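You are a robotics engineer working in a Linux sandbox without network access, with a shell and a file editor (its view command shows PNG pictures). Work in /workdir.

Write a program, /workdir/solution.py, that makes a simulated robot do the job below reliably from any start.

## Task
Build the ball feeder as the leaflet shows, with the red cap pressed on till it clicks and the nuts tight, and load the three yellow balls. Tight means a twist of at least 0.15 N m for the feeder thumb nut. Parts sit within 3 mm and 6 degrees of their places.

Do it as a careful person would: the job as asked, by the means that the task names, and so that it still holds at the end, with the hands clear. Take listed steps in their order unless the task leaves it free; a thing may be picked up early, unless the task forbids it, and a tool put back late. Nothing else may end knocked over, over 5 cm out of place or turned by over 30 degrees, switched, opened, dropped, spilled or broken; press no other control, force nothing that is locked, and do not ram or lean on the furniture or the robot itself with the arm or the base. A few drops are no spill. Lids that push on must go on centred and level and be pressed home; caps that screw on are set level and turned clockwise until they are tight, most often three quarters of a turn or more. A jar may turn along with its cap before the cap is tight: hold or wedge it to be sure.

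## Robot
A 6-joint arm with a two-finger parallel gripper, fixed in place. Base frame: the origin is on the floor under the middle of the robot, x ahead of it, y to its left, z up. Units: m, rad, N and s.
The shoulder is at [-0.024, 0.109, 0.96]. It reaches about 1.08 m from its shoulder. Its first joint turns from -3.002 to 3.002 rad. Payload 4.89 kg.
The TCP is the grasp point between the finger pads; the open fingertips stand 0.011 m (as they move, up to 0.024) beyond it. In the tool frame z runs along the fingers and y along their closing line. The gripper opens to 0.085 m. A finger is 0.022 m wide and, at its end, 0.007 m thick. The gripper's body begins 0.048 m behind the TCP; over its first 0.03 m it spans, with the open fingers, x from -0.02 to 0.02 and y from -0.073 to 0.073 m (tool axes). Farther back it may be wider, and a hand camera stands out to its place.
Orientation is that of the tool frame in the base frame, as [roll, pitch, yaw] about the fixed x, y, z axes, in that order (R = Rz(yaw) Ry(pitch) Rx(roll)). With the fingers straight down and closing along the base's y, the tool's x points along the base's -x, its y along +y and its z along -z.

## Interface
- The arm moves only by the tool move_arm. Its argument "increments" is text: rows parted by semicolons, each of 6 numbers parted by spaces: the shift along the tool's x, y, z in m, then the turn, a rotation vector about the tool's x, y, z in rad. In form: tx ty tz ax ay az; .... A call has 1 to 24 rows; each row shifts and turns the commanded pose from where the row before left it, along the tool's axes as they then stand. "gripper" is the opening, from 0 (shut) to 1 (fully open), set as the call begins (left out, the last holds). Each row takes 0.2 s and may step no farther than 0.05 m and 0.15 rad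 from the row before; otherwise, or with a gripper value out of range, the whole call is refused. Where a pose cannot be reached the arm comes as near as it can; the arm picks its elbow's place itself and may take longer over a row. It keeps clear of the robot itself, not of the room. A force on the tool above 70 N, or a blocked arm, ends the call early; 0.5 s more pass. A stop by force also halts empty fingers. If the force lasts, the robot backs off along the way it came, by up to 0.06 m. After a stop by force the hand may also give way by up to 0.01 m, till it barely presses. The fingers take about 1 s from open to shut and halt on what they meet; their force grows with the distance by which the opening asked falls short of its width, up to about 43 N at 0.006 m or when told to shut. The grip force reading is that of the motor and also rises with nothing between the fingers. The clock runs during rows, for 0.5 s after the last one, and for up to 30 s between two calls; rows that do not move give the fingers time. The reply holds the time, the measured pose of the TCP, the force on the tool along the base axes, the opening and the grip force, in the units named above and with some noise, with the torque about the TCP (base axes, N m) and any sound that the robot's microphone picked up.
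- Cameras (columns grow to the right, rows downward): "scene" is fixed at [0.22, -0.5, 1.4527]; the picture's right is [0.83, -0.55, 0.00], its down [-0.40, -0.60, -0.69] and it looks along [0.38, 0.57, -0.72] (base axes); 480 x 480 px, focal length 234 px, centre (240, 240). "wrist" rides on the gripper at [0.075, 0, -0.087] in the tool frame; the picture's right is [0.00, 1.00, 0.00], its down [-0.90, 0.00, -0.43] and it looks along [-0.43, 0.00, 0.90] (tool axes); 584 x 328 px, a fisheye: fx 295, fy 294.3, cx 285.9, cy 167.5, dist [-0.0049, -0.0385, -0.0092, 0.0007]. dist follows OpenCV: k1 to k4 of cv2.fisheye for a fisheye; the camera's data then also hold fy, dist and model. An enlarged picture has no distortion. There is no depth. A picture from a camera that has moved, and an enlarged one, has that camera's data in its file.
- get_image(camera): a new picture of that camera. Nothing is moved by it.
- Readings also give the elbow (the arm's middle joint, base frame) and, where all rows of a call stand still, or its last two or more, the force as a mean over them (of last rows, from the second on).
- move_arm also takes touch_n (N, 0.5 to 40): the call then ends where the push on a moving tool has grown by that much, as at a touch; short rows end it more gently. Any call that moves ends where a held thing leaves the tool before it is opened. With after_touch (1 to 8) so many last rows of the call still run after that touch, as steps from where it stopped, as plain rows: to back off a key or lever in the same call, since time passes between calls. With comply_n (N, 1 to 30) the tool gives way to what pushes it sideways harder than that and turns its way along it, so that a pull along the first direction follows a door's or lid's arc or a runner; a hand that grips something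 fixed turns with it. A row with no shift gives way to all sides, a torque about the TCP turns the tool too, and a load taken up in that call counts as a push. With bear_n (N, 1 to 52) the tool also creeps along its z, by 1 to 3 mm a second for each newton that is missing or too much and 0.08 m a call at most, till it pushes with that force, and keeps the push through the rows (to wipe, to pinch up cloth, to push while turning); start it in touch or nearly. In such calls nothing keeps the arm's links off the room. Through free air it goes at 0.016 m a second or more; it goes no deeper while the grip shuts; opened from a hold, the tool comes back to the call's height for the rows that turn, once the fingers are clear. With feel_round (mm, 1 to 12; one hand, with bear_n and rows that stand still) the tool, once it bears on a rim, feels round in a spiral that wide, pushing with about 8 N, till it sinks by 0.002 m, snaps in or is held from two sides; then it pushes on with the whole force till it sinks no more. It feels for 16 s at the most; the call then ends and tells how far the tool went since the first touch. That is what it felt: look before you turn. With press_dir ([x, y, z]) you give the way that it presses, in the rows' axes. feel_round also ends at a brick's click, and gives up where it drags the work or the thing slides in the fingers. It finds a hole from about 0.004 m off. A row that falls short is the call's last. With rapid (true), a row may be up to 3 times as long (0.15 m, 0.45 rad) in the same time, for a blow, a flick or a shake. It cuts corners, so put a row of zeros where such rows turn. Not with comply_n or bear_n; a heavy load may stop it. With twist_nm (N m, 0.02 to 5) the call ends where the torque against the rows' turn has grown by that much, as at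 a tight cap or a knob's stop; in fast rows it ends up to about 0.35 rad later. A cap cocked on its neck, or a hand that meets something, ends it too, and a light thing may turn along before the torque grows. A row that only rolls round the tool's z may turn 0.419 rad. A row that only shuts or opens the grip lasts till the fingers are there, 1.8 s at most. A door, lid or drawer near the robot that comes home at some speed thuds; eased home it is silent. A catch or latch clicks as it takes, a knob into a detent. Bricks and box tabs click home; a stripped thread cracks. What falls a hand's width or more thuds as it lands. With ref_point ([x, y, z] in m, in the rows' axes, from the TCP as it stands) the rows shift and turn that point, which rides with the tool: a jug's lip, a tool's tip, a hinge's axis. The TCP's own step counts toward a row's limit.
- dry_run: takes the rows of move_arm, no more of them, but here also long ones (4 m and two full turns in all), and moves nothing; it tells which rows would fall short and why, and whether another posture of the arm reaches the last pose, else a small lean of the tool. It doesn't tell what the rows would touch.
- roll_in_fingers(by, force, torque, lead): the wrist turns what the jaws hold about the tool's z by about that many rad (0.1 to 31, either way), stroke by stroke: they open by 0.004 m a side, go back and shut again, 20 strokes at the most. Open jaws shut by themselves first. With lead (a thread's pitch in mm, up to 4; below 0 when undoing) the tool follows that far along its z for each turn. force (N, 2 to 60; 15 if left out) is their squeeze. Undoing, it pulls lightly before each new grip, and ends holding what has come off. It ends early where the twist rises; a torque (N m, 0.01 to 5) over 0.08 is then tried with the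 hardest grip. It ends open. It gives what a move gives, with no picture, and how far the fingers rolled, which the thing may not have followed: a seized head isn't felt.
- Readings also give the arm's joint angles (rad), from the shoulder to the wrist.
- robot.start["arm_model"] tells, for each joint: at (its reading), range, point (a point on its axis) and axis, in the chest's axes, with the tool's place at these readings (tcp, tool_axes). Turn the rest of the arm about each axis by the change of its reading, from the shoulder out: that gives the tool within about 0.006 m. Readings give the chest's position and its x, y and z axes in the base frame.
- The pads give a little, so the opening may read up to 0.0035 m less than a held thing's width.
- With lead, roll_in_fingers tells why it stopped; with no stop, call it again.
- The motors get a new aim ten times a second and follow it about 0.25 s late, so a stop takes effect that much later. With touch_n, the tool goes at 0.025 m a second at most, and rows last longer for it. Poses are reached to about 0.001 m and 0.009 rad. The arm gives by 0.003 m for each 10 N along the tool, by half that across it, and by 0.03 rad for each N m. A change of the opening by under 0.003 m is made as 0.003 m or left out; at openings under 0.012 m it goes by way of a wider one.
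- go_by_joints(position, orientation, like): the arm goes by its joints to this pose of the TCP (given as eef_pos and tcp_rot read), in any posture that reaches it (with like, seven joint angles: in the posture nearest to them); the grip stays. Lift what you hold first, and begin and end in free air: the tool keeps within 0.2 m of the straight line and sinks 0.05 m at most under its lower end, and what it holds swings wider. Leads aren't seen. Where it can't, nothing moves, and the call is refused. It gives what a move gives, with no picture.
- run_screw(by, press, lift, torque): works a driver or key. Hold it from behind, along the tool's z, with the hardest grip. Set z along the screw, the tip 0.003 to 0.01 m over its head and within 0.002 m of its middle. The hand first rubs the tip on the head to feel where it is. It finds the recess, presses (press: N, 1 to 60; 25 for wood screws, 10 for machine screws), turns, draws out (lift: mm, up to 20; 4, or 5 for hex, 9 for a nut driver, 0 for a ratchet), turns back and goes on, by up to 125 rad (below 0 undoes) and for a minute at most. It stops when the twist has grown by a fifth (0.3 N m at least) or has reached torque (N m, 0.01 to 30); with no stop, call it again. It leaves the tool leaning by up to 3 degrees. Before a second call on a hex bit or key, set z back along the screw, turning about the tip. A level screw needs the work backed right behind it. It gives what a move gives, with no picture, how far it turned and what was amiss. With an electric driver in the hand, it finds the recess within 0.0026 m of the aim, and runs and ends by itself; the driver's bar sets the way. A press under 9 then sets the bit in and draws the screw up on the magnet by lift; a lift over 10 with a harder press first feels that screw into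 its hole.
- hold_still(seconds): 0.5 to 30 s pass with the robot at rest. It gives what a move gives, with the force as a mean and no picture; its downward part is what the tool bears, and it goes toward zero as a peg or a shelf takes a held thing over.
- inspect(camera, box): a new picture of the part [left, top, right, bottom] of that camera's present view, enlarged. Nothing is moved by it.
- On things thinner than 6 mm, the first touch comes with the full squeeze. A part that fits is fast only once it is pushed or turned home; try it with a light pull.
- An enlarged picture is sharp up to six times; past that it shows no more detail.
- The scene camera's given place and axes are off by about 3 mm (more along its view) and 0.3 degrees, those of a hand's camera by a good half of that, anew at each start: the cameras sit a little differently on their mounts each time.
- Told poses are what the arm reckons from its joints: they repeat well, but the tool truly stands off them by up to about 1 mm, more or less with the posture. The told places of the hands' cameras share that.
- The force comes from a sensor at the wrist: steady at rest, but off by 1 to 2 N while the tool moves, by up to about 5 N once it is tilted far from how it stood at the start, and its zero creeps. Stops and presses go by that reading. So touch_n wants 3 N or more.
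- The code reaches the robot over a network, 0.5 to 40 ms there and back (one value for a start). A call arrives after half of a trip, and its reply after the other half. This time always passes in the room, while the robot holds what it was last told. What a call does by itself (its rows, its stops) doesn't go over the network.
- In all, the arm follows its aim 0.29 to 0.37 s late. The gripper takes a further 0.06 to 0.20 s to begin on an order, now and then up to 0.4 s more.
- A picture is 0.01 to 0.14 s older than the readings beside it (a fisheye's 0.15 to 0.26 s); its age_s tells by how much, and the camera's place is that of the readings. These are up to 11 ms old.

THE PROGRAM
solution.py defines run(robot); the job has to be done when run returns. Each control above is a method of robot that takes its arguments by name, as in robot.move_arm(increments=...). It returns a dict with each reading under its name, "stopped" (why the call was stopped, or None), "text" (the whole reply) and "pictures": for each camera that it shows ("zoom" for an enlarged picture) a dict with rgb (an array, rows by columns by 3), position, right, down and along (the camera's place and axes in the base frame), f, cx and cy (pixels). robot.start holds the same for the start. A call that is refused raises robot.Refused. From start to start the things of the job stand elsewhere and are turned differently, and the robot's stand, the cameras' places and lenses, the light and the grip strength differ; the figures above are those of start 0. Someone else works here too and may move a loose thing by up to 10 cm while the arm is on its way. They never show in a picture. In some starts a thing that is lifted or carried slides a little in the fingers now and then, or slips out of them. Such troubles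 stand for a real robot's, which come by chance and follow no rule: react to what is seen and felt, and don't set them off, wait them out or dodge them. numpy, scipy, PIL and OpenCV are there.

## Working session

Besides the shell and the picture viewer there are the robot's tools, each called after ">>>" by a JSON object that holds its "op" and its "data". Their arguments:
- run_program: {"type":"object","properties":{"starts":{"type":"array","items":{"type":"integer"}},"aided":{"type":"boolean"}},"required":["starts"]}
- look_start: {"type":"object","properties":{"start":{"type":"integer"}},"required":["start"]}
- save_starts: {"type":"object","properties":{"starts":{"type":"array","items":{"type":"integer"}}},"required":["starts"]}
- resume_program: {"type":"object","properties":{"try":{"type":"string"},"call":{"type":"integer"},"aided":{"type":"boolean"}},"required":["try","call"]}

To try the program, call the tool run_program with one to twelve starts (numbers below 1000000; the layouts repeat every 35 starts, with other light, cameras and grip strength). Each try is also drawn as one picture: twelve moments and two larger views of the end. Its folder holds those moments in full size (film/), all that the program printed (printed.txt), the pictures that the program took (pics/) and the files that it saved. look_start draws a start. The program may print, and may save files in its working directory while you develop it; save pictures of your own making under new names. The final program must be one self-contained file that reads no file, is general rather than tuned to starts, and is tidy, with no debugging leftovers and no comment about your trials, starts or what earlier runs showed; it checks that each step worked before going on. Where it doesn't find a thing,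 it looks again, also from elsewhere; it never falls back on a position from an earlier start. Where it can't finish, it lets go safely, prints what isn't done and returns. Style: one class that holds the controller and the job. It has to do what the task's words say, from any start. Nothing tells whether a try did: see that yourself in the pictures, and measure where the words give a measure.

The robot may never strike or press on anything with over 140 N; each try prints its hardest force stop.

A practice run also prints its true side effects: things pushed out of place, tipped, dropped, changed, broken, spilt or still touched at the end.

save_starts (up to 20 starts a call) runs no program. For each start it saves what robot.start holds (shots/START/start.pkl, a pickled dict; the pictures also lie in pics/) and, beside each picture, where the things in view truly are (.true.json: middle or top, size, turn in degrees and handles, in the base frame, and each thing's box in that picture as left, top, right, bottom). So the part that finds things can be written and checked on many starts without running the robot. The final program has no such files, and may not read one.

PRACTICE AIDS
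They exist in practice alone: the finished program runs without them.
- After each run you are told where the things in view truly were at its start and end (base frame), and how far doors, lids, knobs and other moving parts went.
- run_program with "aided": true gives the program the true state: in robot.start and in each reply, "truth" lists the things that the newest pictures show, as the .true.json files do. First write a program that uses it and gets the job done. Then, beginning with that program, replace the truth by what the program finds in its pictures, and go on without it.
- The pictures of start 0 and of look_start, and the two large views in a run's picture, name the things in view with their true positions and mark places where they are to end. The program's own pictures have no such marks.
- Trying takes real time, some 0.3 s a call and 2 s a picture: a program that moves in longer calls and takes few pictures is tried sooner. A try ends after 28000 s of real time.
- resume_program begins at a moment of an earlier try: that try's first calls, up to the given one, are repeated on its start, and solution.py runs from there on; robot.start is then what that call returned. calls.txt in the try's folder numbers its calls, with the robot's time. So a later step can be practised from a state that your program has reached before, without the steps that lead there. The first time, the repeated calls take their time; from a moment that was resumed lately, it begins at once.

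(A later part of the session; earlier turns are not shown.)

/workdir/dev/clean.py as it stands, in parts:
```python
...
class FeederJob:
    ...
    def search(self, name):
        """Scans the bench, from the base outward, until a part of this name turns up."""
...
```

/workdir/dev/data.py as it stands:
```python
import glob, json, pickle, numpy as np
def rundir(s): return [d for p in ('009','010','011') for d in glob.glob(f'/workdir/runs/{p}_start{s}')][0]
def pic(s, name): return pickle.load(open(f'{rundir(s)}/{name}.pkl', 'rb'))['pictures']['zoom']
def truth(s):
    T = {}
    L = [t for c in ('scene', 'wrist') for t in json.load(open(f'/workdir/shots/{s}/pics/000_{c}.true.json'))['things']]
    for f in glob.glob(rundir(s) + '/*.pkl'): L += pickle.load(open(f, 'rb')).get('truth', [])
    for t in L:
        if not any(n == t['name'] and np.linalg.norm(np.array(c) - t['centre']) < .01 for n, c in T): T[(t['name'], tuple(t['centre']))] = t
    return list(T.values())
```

View /workdir/runs/033_start175/film.png

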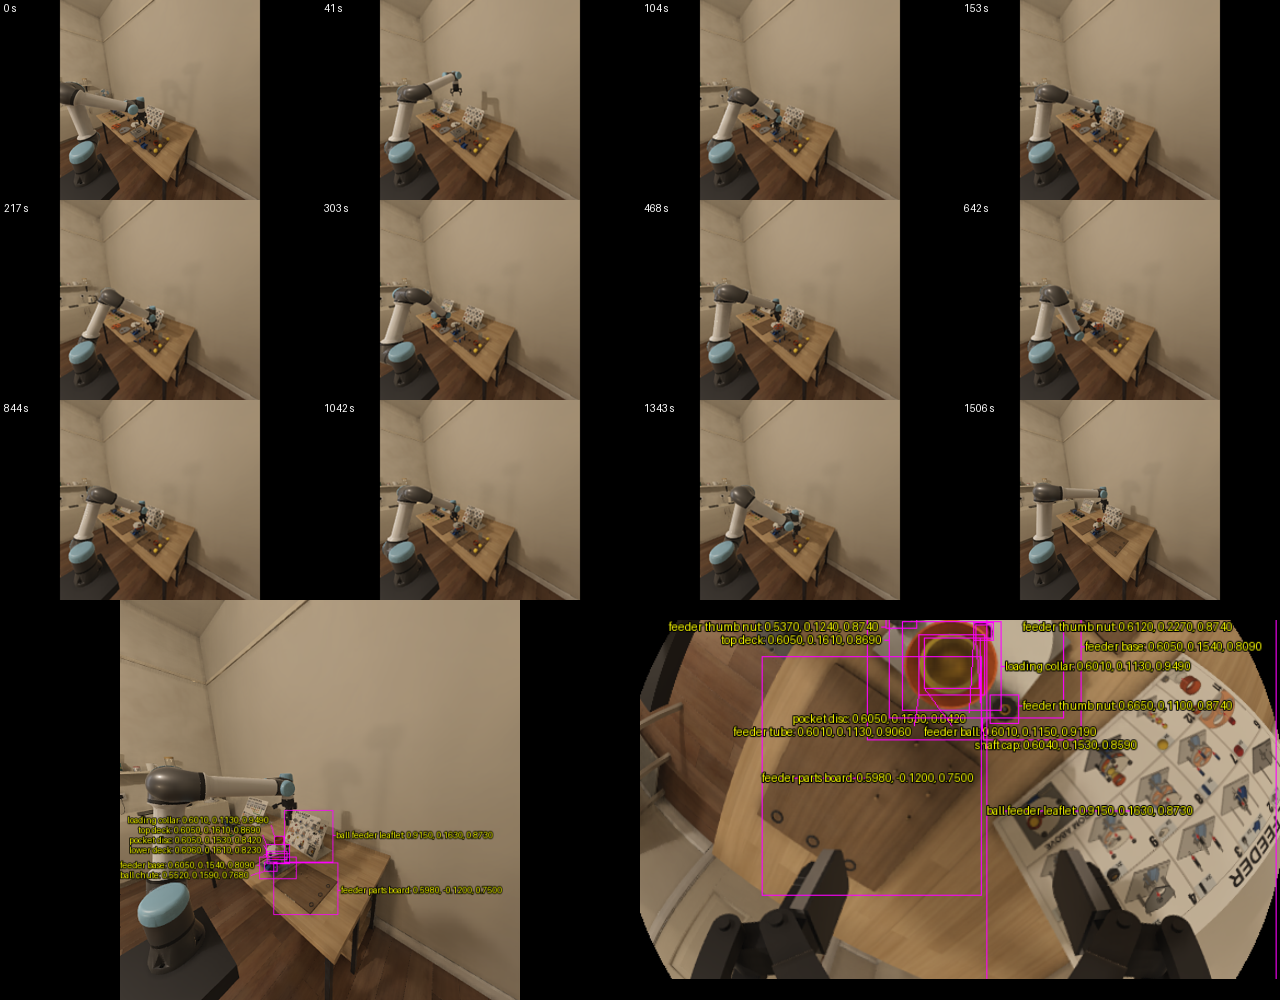

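>>> {"op": "run_program", "data": {"starts": [178,179,180,181,182,183,184,185]}}

```text
start 178: the program ran to its end; ended at 1943 s after 1011 calls; force stops 0; side effects: none; picture: runs/034_start178/film.png
truly, at the start (base frame, m): feeder base middle [0.683, 0.107, 0.809], turned -88.0 degrees; gear motor middle [0.788, 0.501, 0.801], turned -76.0 degrees; ball chute middle [0.598, -0.202, 0.764], turned 81.0 degrees; lower deck middle [0.624, 0.321, 0.757], turned -88.0 degrees; pocket disc middle [0.655, 0.497, 0.757], turned 22.0 degrees; top deck middle [0.804, 0.327, 0.756], turned -88.0 degrees; long spacer middle [0.786, -0.05, 0.779], turned -90.0 degrees; short spacer middle [0.597, -0.088, 0.769], turned 85.0 degrees; feeder ball middle [0.61, -0.29, 0.768], turned -90.0 degrees; long spacer middle [0.786, -0.1, 0.779], turned -90.0 degrees; short spacer middle [0.547, -0.135, 0.747], turned -91.0 degrees; feeder ball middle [0.735, -0.287, 0.768], turned 91.0 degrees; long spacer middle [0.786, -0.15, 0.779], turned -90.0 degrees; short spacer middle [0.734, -0.137, 0.769], turned 114.0 degrees; feeder ball middle [0.81, -0.281, 0.768], turned 74.0 degrees; feeder tube middle [0.783, -0.218, 0.788], turned -90.0 degrees
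truly, at the end (base frame, m): feeder base middle [0.683, 0.107, 0.809], turned -88.0 degrees; ball chute middle [0.536, -0.024, 0.752], turned -31.0 degrees; lower deck middle [0.624, 0.321, 0.757], turned -88.0 degrees; pocket disc middle [0.655, 0.497, 0.757], turned 22.0 degrees; top deck middle [0.804, 0.327, 0.756], turned -88.0 degrees; long spacer middle [0.786, -0.05, 0.779], turned -90.0 degrees; short spacer middle [0.597, -0.088, 0.769], turned 85.0 degrees; feeder ball middle [0.61, -0.29, 0.768], turned -90.0 degrees; long spacer middle [0.786, -0.1, 0.779], turned -90.0 degrees; short spacer middle [0.547, -0.135, 0.747], turned -91.0 degrees; feeder ball middle [0.735, -0.287, 0.768], turned 91.0 degrees; long spacer middle [0.786, -0.15, 0.779], turned -90.0 degrees; short spacer middle [0.734, -0.137, 0.769], turned 114.0 degrees; feeder ball middle [0.81, -0.281, 0.768], turned 74.0 degrees; feeder tube middle [0.783, -0.218, 0.788], turned -90.0 degrees; loading collar middle [0.693, -0.222, 0.761], turned -90.0 degrees
Trying again: the chute slipped out of the fingers.
Trying again: the chute slipped out of the fingers.
Trying again: there is no free place on the bench.
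Trying again: the chute can not be taken the right way.
Trying again: the chute can not be taken the right way.
Trying again: the chute can not be taken the right way.
Trying again: the chute can not be taken the right way.
Giving up: the chute can not be taken the right way. Not fitted: chute, motor, long spacer, long spacer, long spacer, lower deck, pocket disc, cap, short spacer, short spacer, short spacer, top deck, nut, nut, nut, tube, collar, ball, ball, ball.

start 179: the program ran to its end; ended at 1521 s after 601 calls; force stops 0; side effects: none; picture: runs/034_start179/film.png
truly, at the start (base frame, m): feeder base middle [0.584, 0.203, 0.809], turned -90.0 degrees; gear motor middle [0.646, 0.546, 0.801], turned 141.0 degrees; ball chute middle [0.511, -0.048, 0.764], turned -90.0 degrees; lower deck middle [0.506, 0.414, 0.757], turned -89.0 degrees; pocket disc middle [0.503, 0.59, 0.757], turned -69.0 degrees; top deck middle [0.686, 0.419, 0.756], turned -89.0 degrees; long spacer middle [0.686, 0.05, 0.779], turned -90.0 degrees; short spacer middle [0.653, 0.052, 0.769], turned 32.0 degrees; feeder ball middle [0.51, -0.19, 0.768], turned -90.0 degrees; long spacer middle [0.686, 0.0, 0.779], turned -90.0 degrees; short spacer middle [0.703, -0.166, 0.769], turned -53.0 degrees; feeder ball middle [0.584, -0.19, 0.768], turned -90.0 degrees; long spacer middle [0.686, -0.05, 0.779], turned -90.0 degrees; short spacer middle [0.64, -0.037, 0.769], turned -156.0 degrees; feeder ball middle [0.658, -0.19, 0.768], turned -90.0 degrees; feeder tube middle [0.683, -0.118, 0.788], turned -90.0 degrees
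truly, at the end (base frame, m): feeder base middle [0.584, 0.203, 0.809], turned -90.0 degrees; ball chute middle [0.531, 0.203, 0.768], turned -90.0 degrees; lower deck middle [0.584, 0.211, 0.823], turned -90.0 degrees; pocket disc middle [0.584, 0.203, 0.842], turned -90.0 degrees; top deck middle [0.584, 0.211, 0.869], turned -90.0 degrees; feeder ball middle [0.584, 0.161, 0.879], turned 172.0 degrees; long spacer middle [0.519, 0.167, 0.783], turned -86.0 degrees; feeder ball middle [0.584, 0.164, 0.919], turned -119.0 degrees; feeder tube middle [0.584, 0.163, 0.906], turned -80.0 degrees; loading collar middle [0.584, 0.163, 0.949], turned -20.0 degrees; feeder thumb nut middle [0.585, 0.277, 0.874], turned -162.0 degrees; feeder thumb nut middle [0.648, 0.166, 0.874], turned 79.0 degrees; feeder thumb nut middle [0.52, 0.166, 0.874], turned -168.0 degrees; shaft cap middle [0.584, 0.203, 0.858], turned -74.0 degrees; feeder parts board middle [0.598, -0.07, 0.75], turned -90.0 degrees; ball feeder leaflet middle [0.907, 0.237, 0.873], turned -97.0 degrees
The feeder is built and loaded.

start 180: the program ran to its end; ended at 1552 s after 604 calls; force stops 0; side effects: none; picture: runs/034_start180/film.png
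truly, at the start (base frame, m): feeder base middle [0.636, 0.255, 0.809], turned -87.0 degrees; gear motor middle [0.694, 0.627, 0.801], turned 17.0 degrees; ball chute middle [0.497, -0.064, 0.764], turned -23.0 degrees; lower deck middle [0.505, 0.462, 0.757], turned -92.0 degrees; pocket disc middle [0.538, 0.65, 0.757], turned -4.0 degrees; top deck middle [0.685, 0.457, 0.756], turned -92.0 degrees; long spacer middle [0.686, 0.1, 0.779], turned -90.0 degrees; short spacer middle [0.642, 0.084, 0.769], turned 148.0 degrees; feeder ball middle [0.51, -0.14, 0.768], turned -90.0 degrees; long spacer middle [0.686, 0.05, 0.779], turned -90.0 degrees; short spacer middle [0.528, 0.134, 0.761], turned -23.0 degrees; feeder ball middle [0.584, -0.14, 0.768], turned -90.0 degrees; long spacer middle [0.686, 0.0, 0.779], turned -90.0 degrees; short spacer middle [0.61, -0.001, 0.769], turned -9.0 degrees; feeder ball middle [0.687, -0.15, 0.768], turned -141.0 degrees; feeder tube middle [0.683, -0.068, 0.788], turned -90.0 degrees
truly, at the end (base frame, m): feeder base middle [0.636, 0.256, 0.809], turned -87.0 degrees; ball chute middle [0.584, 0.253, 0.768], turned -87.0 degrees; lower deck middle [0.636, 0.264, 0.823], turned -87.0 degrees; pocket disc middle [0.637, 0.256, 0.842], turned 3.0 degrees; top deck middle [0.637, 0.264, 0.869], turned -87.0 degrees; feeder ball middle [0.638, 0.217, 0.919], turned -111.0 degrees; feeder tube middle [0.639, 0.216, 0.906], turned -77.0 degrees; loading collar middle [0.639, 0.216, 0.949], turned -140.0 degrees; feeder thumb nut middle [0.574, 0.215, 0.874], turned 78.0 degrees; feeder thumb nut middle [0.702, 0.222, 0.874], turned 38.0 degrees; feeder thumb nut middle [0.633, 0.33, 0.874], turned 35.0 degrees; shaft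 cap middle [0.637, 0.256, 0.858], turned -13.0 degrees; ball feeder leaflet middle [0.925, 0.222, 0.873], turned -81.0 degrees; feeder parts board middle [0.598, -0.02, 0.75], turned -90.0 degrees
The feeder is built and loaded.

start 181: the program ran to its end; ended at 1649 s after 662 calls; force stops 0; side effects: none; picture: runs/034_start181/film.png
truly, at the start (base frame, m): feeder base middle [0.762, 0.144, 0.809], turned -95.0 degrees; gear motor middle [0.808, 0.543, 0.801], turned 93.0 degrees; ball chute middle [0.661, -0.098, 0.764], turned -90.0 degrees; lower deck middle [0.652, 0.368, 0.757], turned -91.0 degrees; pocket disc middle [0.657, 0.544, 0.757], turned -71.0 degrees; top deck middle [0.832, 0.364, 0.756], turned -91.0 degrees; long spacer middle [0.836, 0.0, 0.779], turned -90.0 degrees; short spacer middle [0.808, -0.015, 0.769], turned -173.0 degrees; feeder ball middle [0.653, -0.178, 0.768], turned 79.0 degrees; long spacer middle [0.836, -0.05, 0.779], turned -90.0 degrees; short spacer middle [0.804, -0.076, 0.769], turned -38.0 degrees; feeder ball middle [0.764, -0.239, 0.768], turned -176.0 degrees; long spacer middle [0.836, -0.1, 0.779], turned -90.0 degrees; short spacer middle [0.735, 0.01, 0.769], turned 65.0 degrees; feeder ball middle [0.845, -0.253, 0.768], turned -129.0 degrees; feeder tube middle [0.833, -0.168, 0.788], turned -90.0 degrees
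truly, at the end (base frame, m): feeder base middle [0.761, 0.144, 0.809], turned -96.0 degrees; ball chute middle [0.708, 0.15, 0.768], turned -96.0 degrees; lower deck middle [0.762, 0.152, 0.823], turned -96.0 degrees; pocket disc middle [0.761, 0.144, 0.842], turned -96.0 degrees; top deck middle [0.762, 0.152, 0.869], turned -96.0 degrees; short spacer middle [0.693, 0.114, 0.84], turned 177.0 degrees; long spacer middle [0.769, 0.218, 0.783], turned -88.0 degrees; short spacer middle [0.769, 0.218, 0.84], turned -34.0 degrees; feeder ball middle [0.757, 0.103, 0.919], turned 110.0 degrees; long spacer middle [0.693, 0.115, 0.783], turned -22.0 degrees; feeder ball middle [0.757, 0.106, 0.879], turned -137.0 degrees; feeder tube middle [0.757, 0.105, 0.906], turned -91.0 degrees; loading collar middle [0.756, 0.104, 0.949], turned -42.0 degrees; feeder thumb nut middle [0.693, 0.114, 0.874], turned -109.0 degrees; feeder thumb nut middle [0.769, 0.218, 0.874], turned 51.0 degrees; feeder thumb nut middle [0.821, 0.101, 0.874], turned -52.0 degrees
Trying again: the lower deck has turned in the fingers.
Trying again: the lower deck slipped out of the fingers.
The feeder is built and loaded.

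start 182: the program ran to its end; ended at 1585 s after 622 calls; force stops 0; side effects: none; picture: runs/034_start182/film.png
truly, at the start (base frame, m): feeder base middle [0.718, 0.25, 0.809], turned -90.0 degrees; gear motor middle [0.804, 0.645, 0.801], turned -37.0 degrees; ball chute middle [0.631, 0.032, 0.764], turned 98.0 degrees; lower deck middle [0.618, 0.46, 0.757], turned -90.0 degrees; pocket disc middle [0.578, 0.654, 0.757], turned -166.0 degrees; top deck middle [0.798, 0.46, 0.756], turned -90.0 degrees; long spacer middle [0.812, 0.098, 0.779], turned -93.0 degrees; short spacer middle [0.714, 0.148, 0.756], turned 167.0 degrees; feeder ball middle [0.624, -0.133, 0.768], turned -93.0 degrees; long spacer middle [0.81, 0.048, 0.779], turned -93.0 degrees; short spacer middle [0.754, 0.051, 0.769], turned -93.0 degrees; feeder ball middle [0.698, -0.136, 0.768], turned -93.0 degrees; long spacer middle [0.807, -0.002, 0.779], turned -93.0 degrees; short spacer middle [0.714, 0.008, 0.769], turned 4.0 degrees; feeder ball middle [0.772, -0.14, 0.768], turned -93.0 degrees; feeder tube middle [0.801, -0.069, 0.788], turned -93.0 degrees
truly, at the end (base frame, m): feeder base middle [0.717, 0.25, 0.809], turned -90.0 degrees; ball chute middle [0.664, 0.25, 0.768], turned -90.0 degrees; lower deck middle [0.717, 0.258, 0.823], turned -90.0 degrees; pocket disc middle [0.717, 0.251, 0.842], turned -180.0 degrees; top deck middle [0.717, 0.258, 0.869], turned -90.0 degrees; long spacer middle [0.653, 0.213, 0.783], turned -106.0 degrees; feeder ball middle [0.718, 0.211, 0.918], turned -17.0 degrees; feeder ball middle [0.716, 0.209, 0.879], turned -126.0 degrees; feeder tube middle [0.717, 0.21, 0.906], turned -90.0 degrees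; loading collar middle [0.718, 0.209, 0.949], turned -24.0 degrees; feeder thumb nut middle [0.717, 0.324, 0.874], turned 170.0 degrees; feeder thumb nut middle [0.653, 0.213, 0.874], turned -16.0 degrees; feeder thumb nut middle [0.781, 0.213, 0.874], turned 81.0 degrees; shaft cap middle [0.717, 0.25, 0.858], turned -90.0 degrees; feeder parts board middle [0.718, -0.017, 0.75], turned -93.0 degrees; ball feeder leaflet middle [1.026, 0.339, 0.873], turned -98.0 degrees
The feeder is built and loaded.

start 183: the program ran to its end; ended at 1579 s after 633 calls; force stops 0; side effects: none; picture: runs/034_start183/film.png
truly, at the start (base frame, m): feeder base middle [0.757, 0.199, 0.809], turned -11.0 degrees; gear motor middle [0.758, 0.59, 0.801], turned 34.0 degrees; ball chute middle [0.621, -0.058, 0.764], turned -87.0 degrees; lower deck middle [0.611, 0.399, 0.757], turned 180.0 degrees; pocket disc middle [0.607, 0.59, 0.757], turned 51.0 degrees; top deck middle [0.806, 0.41, 0.756], turned -89.0 degrees; long spacer middle [0.791, 0.049, 0.779], turned -87.0 degrees; short spacer middle [0.745, -0.012, 0.769], turned -20.0 degrees; feeder ball middle [0.641, -0.168, 0.768], turned 162.0 degrees; long spacer middle [0.794, -0.001, 0.779], turned -87.0 degrees; short spacer middle [0.68, 0.039, 0.769], turned 80.0 degrees; feeder ball middle [0.702, -0.196, 0.768], turned -87.0 degrees; long spacer middle [0.796, -0.051, 0.779], turned -87.0 degrees; short spacer middle [0.731, -0.068, 0.769], turned -56.0 degrees; feeder ball middle [0.775, -0.192, 0.768], turned -87.0 degrees; feeder tube middle [0.797, -0.119, 0.788], turned -87.0 degrees
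truly, at the end (base frame, m): feeder base middle [0.757, 0.199, 0.809], turned -11.0 degrees; gear motor middle [0.757, 0.199, 0.805], turned -11.0 degrees; ball chute middle [0.747, 0.148, 0.768], turned -11.0 degrees; lower deck middle [0.749, 0.201, 0.823], turned -11.0 degrees; pocket disc middle [0.757, 0.199, 0.842], turned -11.0 degrees; top deck middle [0.749, 0.201, 0.869], turned -11.0 degrees; long spacer middle [0.684, 0.214, 0.783], turned -20.0 degrees; feeder ball middle [0.798, 0.192, 0.879], turned -80.0 degrees; long spacer middle [0.806, 0.255, 0.783], turned -1.0 degrees; short spacer middle [0.685, 0.214, 0.84], turned -43.0 degrees; feeder ball middle [0.795, 0.191, 0.919], turned -75.0 degrees; feeder tube middle [0.796, 0.191, 0.906], turned -95.0 degrees; loading collar middle [0.796, 0.191, 0.949], turned -135.0 degrees; feeder thumb nut middle [0.806, 0.255, 0.874], turned 36.0 degrees; feeder thumb nut middle [0.684, 0.214, 0.874], turned 171.0 degrees; feeder thumb nut middle [0.781, 0.129, 0.874], turned 65.0 degrees
Trying again: the lower deck slipped out of the fingers.
Trying again: the pocket disc does not show where it was.
The feeder is built and loaded.

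start 184: the program ran to its end; ended at 1441 s after 584 calls; force stops 0; side effects: none; picture: runs/034_start184/film.png
truly, at the start (base frame, m): feeder base middle [0.788, 0.209, 0.809], turned -90.0 degrees; gear motor middle [0.795, 0.58, 0.801], turned -78.0 degrees; ball chute middle [0.655, -0.086, 0.764], turned -75.0 degrees; lower deck middle [0.66, 0.41, 0.757], turned -87.0 degrees; pocket disc middle [0.62, 0.585, 0.757], turned -66.0 degrees; top deck middle [0.84, 0.419, 0.756], turned -87.0 degrees; feeder ball middle [0.748, 0.052, 0.768], turned -6.0 degrees; short spacer middle [0.642, -0.006, 0.769], turned 179.0 degrees; feeder ball middle [0.749, -0.193, 0.768], turned -87.0 degrees; short spacer middle [0.693, -0.012, 0.769], turned -75.0 degrees; feeder ball middle [0.822, -0.189, 0.768], turned -87.0 degrees; feeder tube middle [0.904, -0.053, 0.784], turned -103.0 degrees; loading collar middle [0.754, -0.124, 0.761], turned -87.0 degrees; feeder thumb nut middle [0.877, -0.178, 0.756], turned 112.0 degrees; feeder thumb nut middle [0.73, -0.003, 0.756], turned 3.0 degrees; feeder thumb nut middle [0.628, 0.063, 0.756], turned 65.0 degrees
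truly, at the end (base frame, m): feeder base middle [0.788, 0.21, 0.809], turned -90.0 degrees; ball chute middle [0.735, 0.21, 0.768], turned -90.0 degrees; lower deck middle [0.788, 0.218, 0.823], turned -90.0 degrees; pocket disc middle [0.788, 0.21, 0.842], turned -90.0 degrees; top deck middle [0.788, 0.218, 0.869], turned -90.0 degrees; feeder ball middle [0.788, 0.17, 0.919], turned -87.0 degrees; feeder tube middle [0.788, 0.169, 0.906], turned -106.0 degrees; loading collar middle [0.788, 0.17, 0.949], turned -17.0 degrees; feeder thumb nut middle [0.789, 0.284, 0.874], turned 85.0 degrees; feeder thumb nut middle [0.852, 0.172, 0.874], turned -56.0 degrees; feeder thumb nut middle [0.724, 0.173, 0.874], turned 34.0 degrees; shaft cap middle [0.788, 0.21, 0.858], turned -162.0 degrees; ball feeder leaflet middle [1.067, 0.273, 0.873], turned -90.0 degrees; feeder parts board middle [0.756, -0.072, 0.75], turned -87.0 degrees
The feeder is built and loaded.

start 185: the program ran to its end; ended at 1530 s after 614 calls; force stops 0; side effects: none; picture: runs/034_start185/film.png
truly, at the start (base frame, m): feeder base middle [0.653, 0.109, 0.809], turned 4.0 degrees; gear motor middle [0.738, 0.485, 0.801], turned -78.0 degrees; ball chute middle [0.561, -0.148, 0.764], turned -90.0 degrees; lower deck middle [0.568, 0.31, 0.757], turned -90.0 degrees; pocket disc middle [0.633, 0.502, 0.757], turned -94.0 degrees; top deck middle [0.748, 0.31, 0.756], turned -90.0 degrees; long spacer middle [0.736, -0.05, 0.779], turned -90.0 degrees; short spacer middle [0.674, -0.034, 0.769], turned 33.0 degrees; feeder ball middle [0.54, -0.303, 0.768], turned 139.0 degrees; long spacer middle [0.736, -0.1, 0.779], turned -90.0 degrees; short spacer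 middle [0.501, -0.212, 0.747], turned 95.0 degrees; feeder ball middle [0.667, -0.292, 0.768], turned -166.0 degrees; long spacer middle [0.736, -0.15, 0.779], turned -90.0 degrees; short spacer middle [0.546, -0.073, 0.769], turned -2.0 degrees; feeder ball middle [0.772, -0.304, 0.768], turned -72.0 degrees; feeder tube middle [0.747, -0.2, 0.788], turned 5.0 degrees
truly, at the end (base frame, m): feeder base middle [0.653, 0.11, 0.809], turned 4.0 degrees; gear motor middle [0.653, 0.109, 0.805], turned -86.0 degrees; ball chute middle [0.656, 0.056, 0.768], turned 4.0 degrees; lower deck middle [0.645, 0.108, 0.823], turned 4.0 degrees; pocket disc middle [0.653, 0.109, 0.842], turned -86.0 degrees; top deck middle [0.645, 0.109, 0.869], turned 4.0 degrees; long spacer middle [0.579, 0.104, 0.783], turned -85.0 degrees; feeder ball middle [0.693, 0.114, 0.879], turned 165.0 degrees; feeder ball middle [0.693, 0.112, 0.918], turned 171.0 degrees; feeder tube middle [0.693, 0.113, 0.906], turned 6.0 degrees; loading collar middle [0.693, 0.113, 0.949], turned -37.0 degrees; feeder thumb nut middle [0.685, 0.176, 0.874], turned -13.0 degrees; feeder thumb nut middle [0.694, 0.048, 0.874], turned -91.0 degrees; feeder thumb nut middle [0.579, 0.104, 0.874], turned 30.0 degrees; shaft cap middle [0.653, 0.109, 0.858], turned 48.0 degrees; ball feeder leaflet middle [0.968, 0.068, 0.873], turned -83.0 degrees
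Trying again: the short spacer slipped out of the fingers.
The feeder is built and loaded.
```

View /workdir/runs/034_start178/film.png

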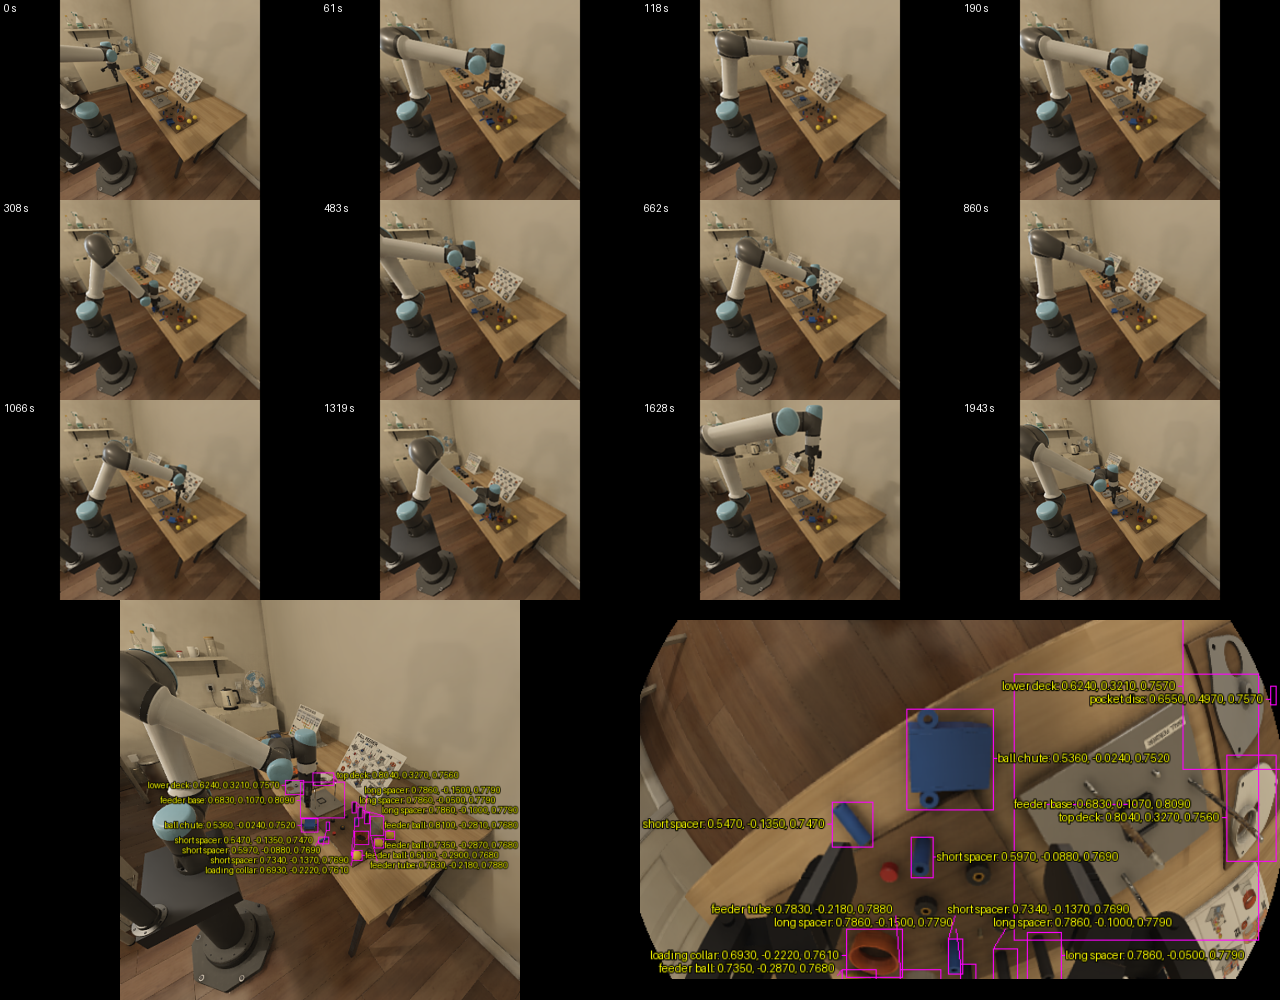

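```bash
cd /workdir; ls runs/034_start178/pics | head -100 | tr '\n' ' '; ls runs/034_start178/pics | wc -l; cat dev/mont.py; cat dev/opt.py; cat dev/cases.py | head -60
```

```text
000_scene.json 000_scene.png 000_wrist.json 000_wrist.png 005_zoom.json 005_zoom.png 007_zoom.json 007_zoom.png 010_zoom.json 010_zoom.png 014_zoom.json 014_zoom.png 016_zoom.json 016_zoom.png 020_zoom.json 020_zoom.png 024_zoom.json 024_zoom.png 027_zoom.json 027_zoom.png 030_zoom.json 030_zoom.png 034_zoom.json 034_zoom.png 037_zoom.json 037_zoom.png 042_zoom.json 042_zoom.png 048_zoom.json 048_zoom.png 056_zoom.json 056_zoom.png 058_zoom.json 058_zoom.png 062_zoom.json 062_zoom.png 065_zoom.json 065_zoom.png 068_zoom.json 068_zoom.png 070_zoom.json 070_zoom.png 075_zoom.json 075_zoom.png 084_zoom.json 084_zoom.png 087_zoom.json 087_zoom.png 1008_zoom.json 1008_zoom.png 1010_zoom.json 1010_zoom.png 1013_zoom.json 1013_zoom.png 1015_zoom.json 1015_zoom.png 1017_zoom.json 1017_zoom.png 1019_zoom.json 1019_zoom.png 1021_zoom.json 1021_zoom.png 1025_zoom.json 1025_zoom.png 1030_zoom.json 1030_zoom.png 1033_zoom.json 1033_zoom.png 103_zoom.json 103_zoom.png 1044_zoom.json 1044_zoom.png 1046_zoom.json 1046_zoom.png 1049_zoom.json 1049_zoom.png 1051_zoom.json 1051_zoom.png 1053_zoom.json 1053_zoom.png 1056_zoom.json 1056_zoom.png 1058_zoom.json 1058_zoom.png 105_zoom.json 105_zoom.png 1062_zoom.json 1062_zoom.png 1067_zoom.json 1067_zoom.png 1070_zoom.json 1070_zoom.png 109_zoom.json 109_zoom.png 111_zoom.json 111_zoom.png 114_zoom.json 114_zoom.png 116_zoom.json 116_zoom.png 566
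import sys
from PIL import Image
# mont.py out cols size rot files...
out, cols, size, rot = sys.argv[1], int(sys.argv[2]), int(sys.argv[3]), int(sys.argv[4])
ims=[Image.open(f).convert('RGB').rotate(rot) for f in sys.argv[5:]]
ims=[im.resize((size,int(size*im.height/im.width)),Image.LANCZOS) for im in ims]
h=max(i.height for i in ims)
W=Image.new('RGB',(size*cols,h*((len(ims)+cols-1)//cols)))
for i,im in enumerate(ims): W.paste(im,((i%cols)*size,(i//cols)*h))
W.save(out)
dict()
exec(open('/workdir/dev/tv.py').read())
import re
def cases(pat='02*'):
    for f in sorted(glob.glob('/workdir/runs/%s/log.txt'%pat)):
        for l in open(f):
            m=re.match(r'  tri (.*) (True|False) view \d+ mid \[(.*)\] foot (\S+) tilt (\S+) like (\S+) views (\d+) (\d+)',l)
            if m: yield Record(run=f.split('/')[-2],name=m[1],ok=m[2]=='True',mid=np.array(m[3].split(),float)/1000,foot=float(m[4]),tilt=float(m[5]),like=float(m[6]),a=int(m[7]),b=int(m[8]))
def redo(c):
    second=RV(c.run,c.b); first=RV(c.run,c.a); J.order=J.tool
    J.survey=lambda *a,**k: first
    FeederJob.scan(J,c.mid)
    t=min((t for t in J.loose if t.part.name==c.name and t.view is first),key=lambda t:norm(J.middle(t)-c.mid),default=None)
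    if t is None: return None,first,second
    t.ok=J.triangulate(t,(first,second)); t.score=max(t.score,3)
    mask=J.cover(first,[t],J.coarse_scale(first),t.mask.shape)
    J.loose=[o for o in J.loose if o is t or o.view is not first or mask[o.mask>0].mean()<.5]; J.map_clutter(first)
    return t,first,second
def direct(t):
    step=next(s for s in STEPS[len(J.built)-1:] if s.name==t.part.name)
    try: seat=J.raised(J.seat(step),step.drop)
    except StopIteration: return None
    return J.plan(t,J.takes(t,J.grips(t)),[seat@turn(z=a) for a in np.arange(0,math.tau-.01,math.tau/(t.part.folds or 24))],step.steepest)
def draw(v,t,p,half=70):
    im=overlay(J,v,[t],text=False); z=4; c=J.project(v,J.middle(t))
    im=cv2.warpAffine(im,np.float32([[z,0,half*z-z*c[0]],[0,z,half*z-z*c[1]]]),(2*half*z,2*half*z),flags=cv2.INTER_CUBIC)
    px=lambda p:np.int32((J.project(v,p)-c+half)*z)
    for q in J.clutter:
        if norm(q[:2]-J.middle(t)[:2])<.08: cv2.circle(im,tuple(px(np.r_[q[:2],J.bench+.02])),3,(0,255,255),-1)
    for k,s in J.boards: cv2.polylines(im,[px(np.c_[np.array([k+s[1]*.2,k,k+s[0],k+s[0]+s[1]*.2]),[J.bench+BOARD]*4])],False,(80,80,255),2)
    if p:
        T=p.grip.pose@p.grip.tool; (x0,y0,_),(x1,y1,zz)=J.hand(p.grip.width,p.grip.play)[0]
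        for s in (1,-1): cv2.polylines(im,[px(apply(T,np.array([(x0,s*y0,zz),(x1,s*y0,zz),(x1,s*y1,zz),(x0,s*y1,zz)])))],True,(255,255,0),2)
    return im
def plot(marks=()):
    pts=J.obstacles(); im=np.zeros((900,1200,3),np.uint8)
    for p in pts[np.argsort(pts[:,2])]: cv2.circle(im,(int(800-p[1]*1000),int(1200-p[0]*1000)),2,[int(c) for c in cv2.applyColorMap(np.uint8([[np.clip((p[2]-J.bench)/.2,0,1)*200+55]]),cv2.COLORMAP_JET)[0,0][::-1]],-1)
    for q in marks: cv2.circle(im,(int(800-q[1]*1000),int(1200-q[0]*1000)),9,(255,255,255),2)
    for k,s in J.boards: cv2.polylines(im,[np.int32([(800-p[1]*1000,1200-p[0]*1000) for p in (k,k+s[0],k+s[0]+s[1],k+s[1])])],True,(200,200,200),1)
    return im
```

```bash
cd /workdir && python3 - <<'E'
import glob,cv2,numpy as np,re
fs=sorted(glob.glob('runs/034_start178/pics/*_zoom.png'),key=lambda f:int(re.search(r'/(\d+)_zoom',f)[1]))
fs=[f for f in fs if 33<int(re.search(r'/(\d+)_zoom',f)[1])][:40]
ims=[]
for f in fs:
    im=cv2.resize(cv2.imread(f),(240,240)); cv2.putText(im,f.split('/')[-1][:4],(4,16),0,.55,(0,255,255),2); ims.append(im)
cv2.imwrite('dev/m178.jpg',np.vstack([np.hstack(ims[i:i+8]) for i in range(0,40,8)]))
E
sed -n 30,110p runs/034_start178/calls.txt | tr '\n' ';'; cat dev/tv.py
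```

```text
30 72.9 s move_arm;31 76.1 s move_arm;32 76.2 s inspect;33 78.9 s move_arm;34 80.3 s move_arm;35 81.9 s move_arm;36 83.3 s move_arm;37 83.3 s inspect;38 89.3 s move_arm;39 90.8 s hold_still;40 92.1 s move_arm;41 92.9 s move_arm;42 95.1 s move_arm;43 95.2 s inspect;44 99.1 s move_arm;45 99.1 s inspect;46 102.3 s move_arm;47 105.7 s move_arm;48 105.8 s inspect;49 112.2 s move_arm;50 112.3 s inspect;51 118.2 s move_arm;52 118.2 s inspect;53 122.0 s move_arm;54 122.0 s inspect;55 125.5 s move_arm;56 127.5 s move_arm;57 130.8 s move_arm;58 130.8 s inspect;59 131.7 s move_arm;60 132.5 s move_arm;61 135.9 s move_arm;62 137.9 s move_arm;63 139.5 s move_arm;64 140.9 s move_arm;65 141.0 s inspect;66 142.8 s move_arm;67 146.8 s move_arm;68 146.8 s inspect;69 148.5 s move_arm;70 149.4 s move_arm;71 152.9 s move_arm;72 154.5 s hold_still;73 155.9 s move_arm;74 157.4 s hold_still;75 158.6 s move_arm;76 160.1 s hold_still;77 161.6 s move_arm;78 164.6 s move_arm;79 165.6 s move_arm;80 168.0 s move_arm;81 168.1 s inspect;82 172.6 s move_arm;83 172.6 s inspect;84 175.3 s move_arm;85 178.7 s move_arm;86 178.8 s inspect;87 183.8 s move_arm;88 183.8 s inspect;89 189.7 s move_arm;90 189.8 s inspect;91 194.3 s move_arm;92 194.4 s inspect;93 197.3 s move_arm;94 199.4 s move_arm;95 202.6 s move_arm;96 202.6 s inspect;97 203.5 s move_arm;98 204.3 s move_arm;99 207.3 s move_arm;100 209.3 s move_arm;101 210.9 s move_arm;102 212.1 s move_arm;103 213.6 s hold_still;104 216.1 s move_arm;105 216.9 s move_arm;106 220.5 s move_arm;107 220.6 s inspect;108 224.3 s move_arm;109 224.4 s inspect;110 228.9 s move_arm;import sys,time; sys.path.insert(0,'/workdir/dev')
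from data import *
import os; os.makedirs('/tmp/w',exist_ok=True); os.chdir('/tmp/w')
exec(open('/workdir/dev/clean.py').read()+open('/workdir/dev/debug.py').read())
class R0: start=pickle.load(open('/workdir/shots/0/start.pkl','rb')); n=0
J=FeederJob(R0)
def V(s,n):
    d=pickle.load(open(f'{rundir(s)}/{n}.pkl','rb')); a=d['arm']; J.tool=shift(*a['eef_pos']); J.tool[:3,:3]=Rotation.from_euler('xyz',a['tcp_rot']).as_matrix()
    return J.view_of(d['pictures']['zoom'])
def RV(run,n,dist=None):
    d=pickle.load(open(glob.glob('/workdir/runs/%s/v%03d.pkl'%(run,n))[0],'rb'))
    for k in KEYS:
        if k in d: setattr(J,k,rich(J,d[k]))
    J.tool=d['tool']; J.opening=d['opening']; R0.n=n
    pic={**d['pic'],'rgb':cv2.imdecode(d['png'],1)}
    if dist: d['shrink']=min(1,dist/pic['f']/.0002)
    return J.view_of(pic,d.get('shrink',1.0))
def sheet(ims,cols,size=None,out='/tmp/a.png'):
    ims=[np.dstack([i*255]*3).astype(np.uint8) if i.ndim==2 else i for i in ims]
    if size: ims=[cv2.resize(i,(size,size*i.shape[0]//i.shape[1]),interpolation=cv2.INTER_AREA) for i in ims]
    ims+=[ims[0]*0]*(-len(ims)%cols)
    cv2.imwrite(out,np.vstack([np.hstack(ims[i:i+cols]) for i in range(0,len(ims),cols)])[...,::-1])
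```

View /workdir/dev/m178.jpg

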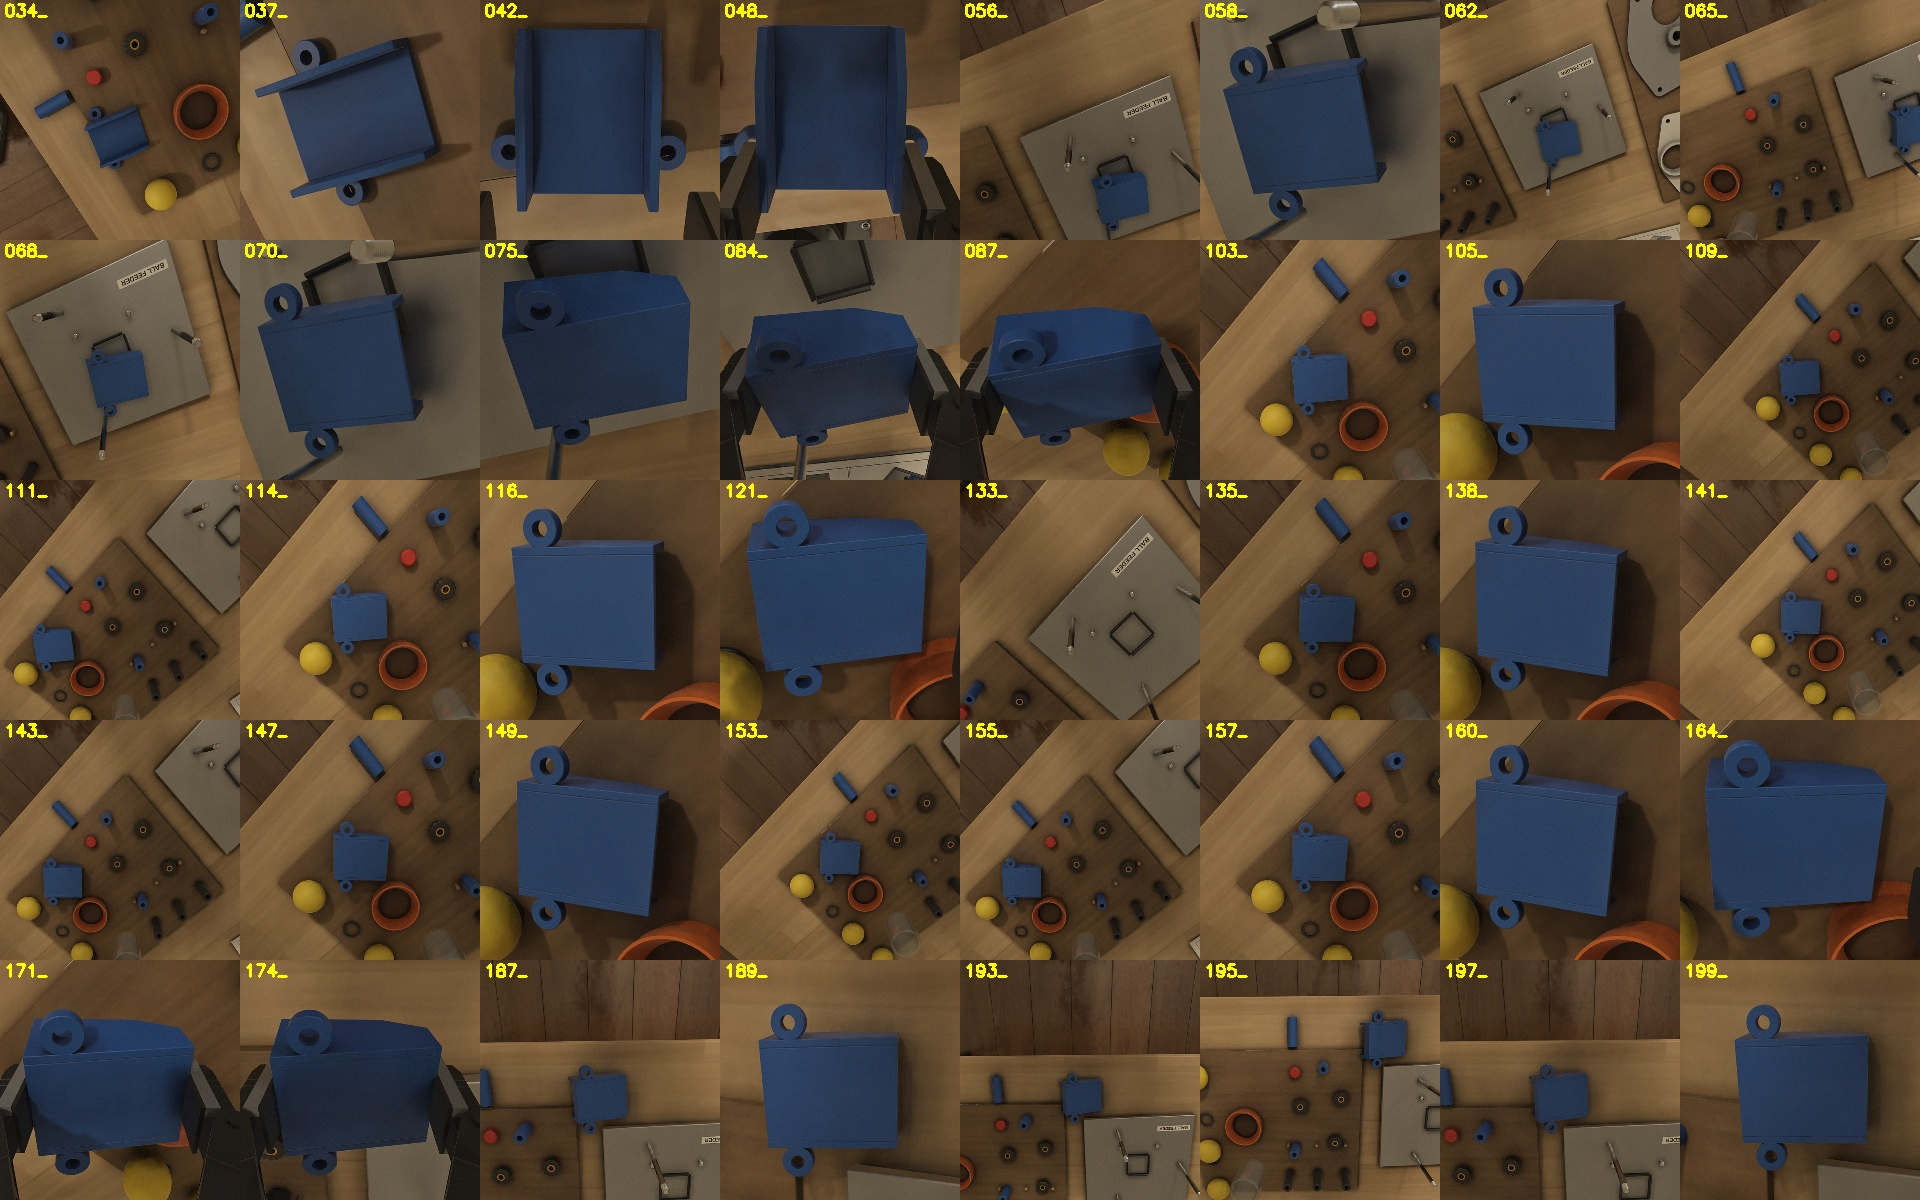

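```bash
cd /workdir && grep -H "tri \(chute\|motor\|lower deck\|pocket disc\|top deck\) True" runs/0[12]*/log.txt runs/03*/log.txt | awk '{for(i=1;i<=NF;i++) if($i=="tilt" && $(i+1)>20) print}' | cut -c1-170 | awk -F: '{c[$1]++; if(c[$1]<=2) print}'; echo; grep -h "slipped out" runs/0[23]*/printed.txt | sort | uniq -c; ls -d runs/0[23]* | wc -l; sed -n 220,428p src/c_vision.py | grep -n "def " ; sed -n '/def guesses/,/def blends_in/p' src/c_vision.py
```

```text
      1     raise RuntimeError(f'the {name} slipped out of the fingers')
      1 RuntimeError: the nut slipped out of the fingers
      5 Trying again: the ball slipped out of the fingers.
      2 Trying again: the cap slipped out of the fingers.
      3 Trying again: the chute slipped out of the fingers.
      1 Trying again: the collar slipped out of the fingers.
      4 Trying again: the long spacer slipped out of the fingers.
      4 Trying again: the lower deck slipped out of the fingers.
      2 Trying again: the nut slipped out of the fingers.
      5 Trying again: the pocket disc slipped out of the fingers.
      5 Trying again: the short spacer slipped out of the fingers.
      1 Trying again: the top deck slipped out of the fingers.
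      2 Trying again: the tube slipped out of the fingers.
      1 the nut slipped out of the fingers
      1 the pocket disc slipped out of the fingers
99
6:    def fit(self, things, views, slack, reaches=(12, 7, 4, 2.5, 2), axes=None, calibrate=False, behind=()):
46:    def likeness(self, view, thing, behind=()):
63:    def painted(self, view, thing, behind=()):
72:    def stances(self, part):
84:    def silhouette(self, view, thing, scale):
93:    def stencil(self, view, thing, scale, inlays=()):
105:    def coarse(layer, scale):
108:    def coarse_scale(self, view):
112:    def cover(self, view, things, scale, shape):
122:    def around(mask):
125:    def blends_in(self, view, thing):
132:    def level(self, view, pixel):
140:    def guesses(self, view, part, paint, scale):
174:    def middle(thing):
177:    def spot(self, view, names):
    def guesses(self, view, part, paint, scale):
        """Poses at which the part's silhouette matches a patch of its colour."""
        _, _, blobs, middles = cv2.connectedComponentsWithStats(
            cv2.morphologyEx((paint > 0.5).astype(np.uint8), cv2.MORPH_CLOSE, np.ones((3, 3), np.uint8)))
        pad = int(part.size / (1.5 * MM))
        padded = cv2.copyMakeBorder(paint, pad, pad, pad, pad, cv2.BORDER_CONSTANT, value=0.3)
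        found = []
        for (left, top, width, depth, area), middle in zip(blobs[1:], middles[1:]):
            if area < 0.5 * (part.radius / (1.5 * MM)) ** 2:
                continue
            height = self.bench if part.name == 'base' else self.level(view, middle / scale)
            window = padded[top:top + depth + 2 * pad, left:left + width + 2 * pad]
            for attitude, lift in self.stances(part):
                spot = self.on_plane(view, middle / scale, height + lift)
                thing = Record(part=part, pose=placed(attitude, spot) @ shift(*-part.centre))
                kernel, corner = self.stencil(view, thing, scale)
                if kernel.shape[0] >= window.shape[0] or kernel.shape[1] >= window.shape[1]:
                    continue
                merit = cv2.matchTemplate(window, kernel, cv2.TM_CCORR)
                peaks = (merit > 0.35) & (merit == cv2.dilate(merit, np.ones((9, 9), np.uint8)))
                for row, column in np.argwhere(peaks):
                    moved = np.array([column + left, row + top]) - pad - corner
                    point = self.on_plane(view, (middle + moved) / scale, height + lift)
                    found.append(Record(part=part, pose=placed(attitude, point) @ shift(*-part.centre),
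                                        merit=merit[row, column]))
        chosen = []
        for thing in sorted(found, key=lambda thing: -thing.merit):
            near = [other for other in chosen if norm(self.middle(other) - self.middle(thing)) < 0.3 * part.size]
            alike = [other for other in near if abs(tilt_of(other.pose) - tilt_of(thing.pose)) < 0.1]
            if len(alike) < 1 + (not part.reversible) + 2 * (part.folds == 1) and all(other.merit < thing.merit + 0.2 for other in near):
                chosen.append(thing)
        return chosen

    @staticmethod
    def middle(thing):
        return apply(thing.pose, thing.part.centre)

    def spot(self, view, names):
        """The loose parts of these names that the view shows, each with its rivals in other stances."""
        scale = self.coarse_scale(view)
        foreign = self.coarse(view.foreign, scale)
        feeder = np.full(foreign.shape, '', 'U20')
        for thing in self.built:
            feeder[self.cover(view, [thing], scale, foreign.shape) > 0] = thing.part.colour
        foreign *= feeder == ''
        options = []
        for part in (self.parts[name] for name in names):
            paint = self.coarse(view.colours[part.colour], scale)
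            if part.colour not in VIVID:
                paint *= np.isin(feeder, ['', 'grey', 'orange'] if part.name in self.strays else [''])
            paint *= feeder != part.colour
            known = [Record(part=part, pose=t.pose, merit=0.5) for t in self.loose if t.part is part and t.score > 2.9]
            for thing in self.guesses(view, part, paint, scale) + known:
                share = self.fit([thing], [view], [0.005, 0.005, 0.005, 0.08, 0.08, 0.15], (9, 6, 4, 2.5, 2))
                thing.shown = self.visible(view, apply(thing.pose, part.cloud), []).mean()
                if share > 0.35 and thing.shown > 0.45:
                    thing.mask = self.cover(view, [thing], scale, foreign.shape)
                    thing.score = (thing.merit + self.likeness(view, thing) + 0.05 * (tilt_of(thing.pose) < 0.4)
                                   - 1.5 * max(0.0, foreign[self.around(thing.mask)].mean() - 0.35))
                    options.append(thing)
        options.sort(key=lambda thing: -thing.score)
        found, taken = [], np.zeros(foreign.shape, bool)
        for thing in (option for option in options if option.score > 2.4):
            if taken[thing.mask > 0].mean() < 0.35:
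                taken |= thing.mask > 0
                thing.view = view
                thing.rivals = [t.pose for t in options if t.part is thing.part and t.score > thing.score - 0.7
                                and norm(self.middle(t) - self.middle(thing)) < 0.4 * thing.part.size]
                found.append(thing)
        return found
```

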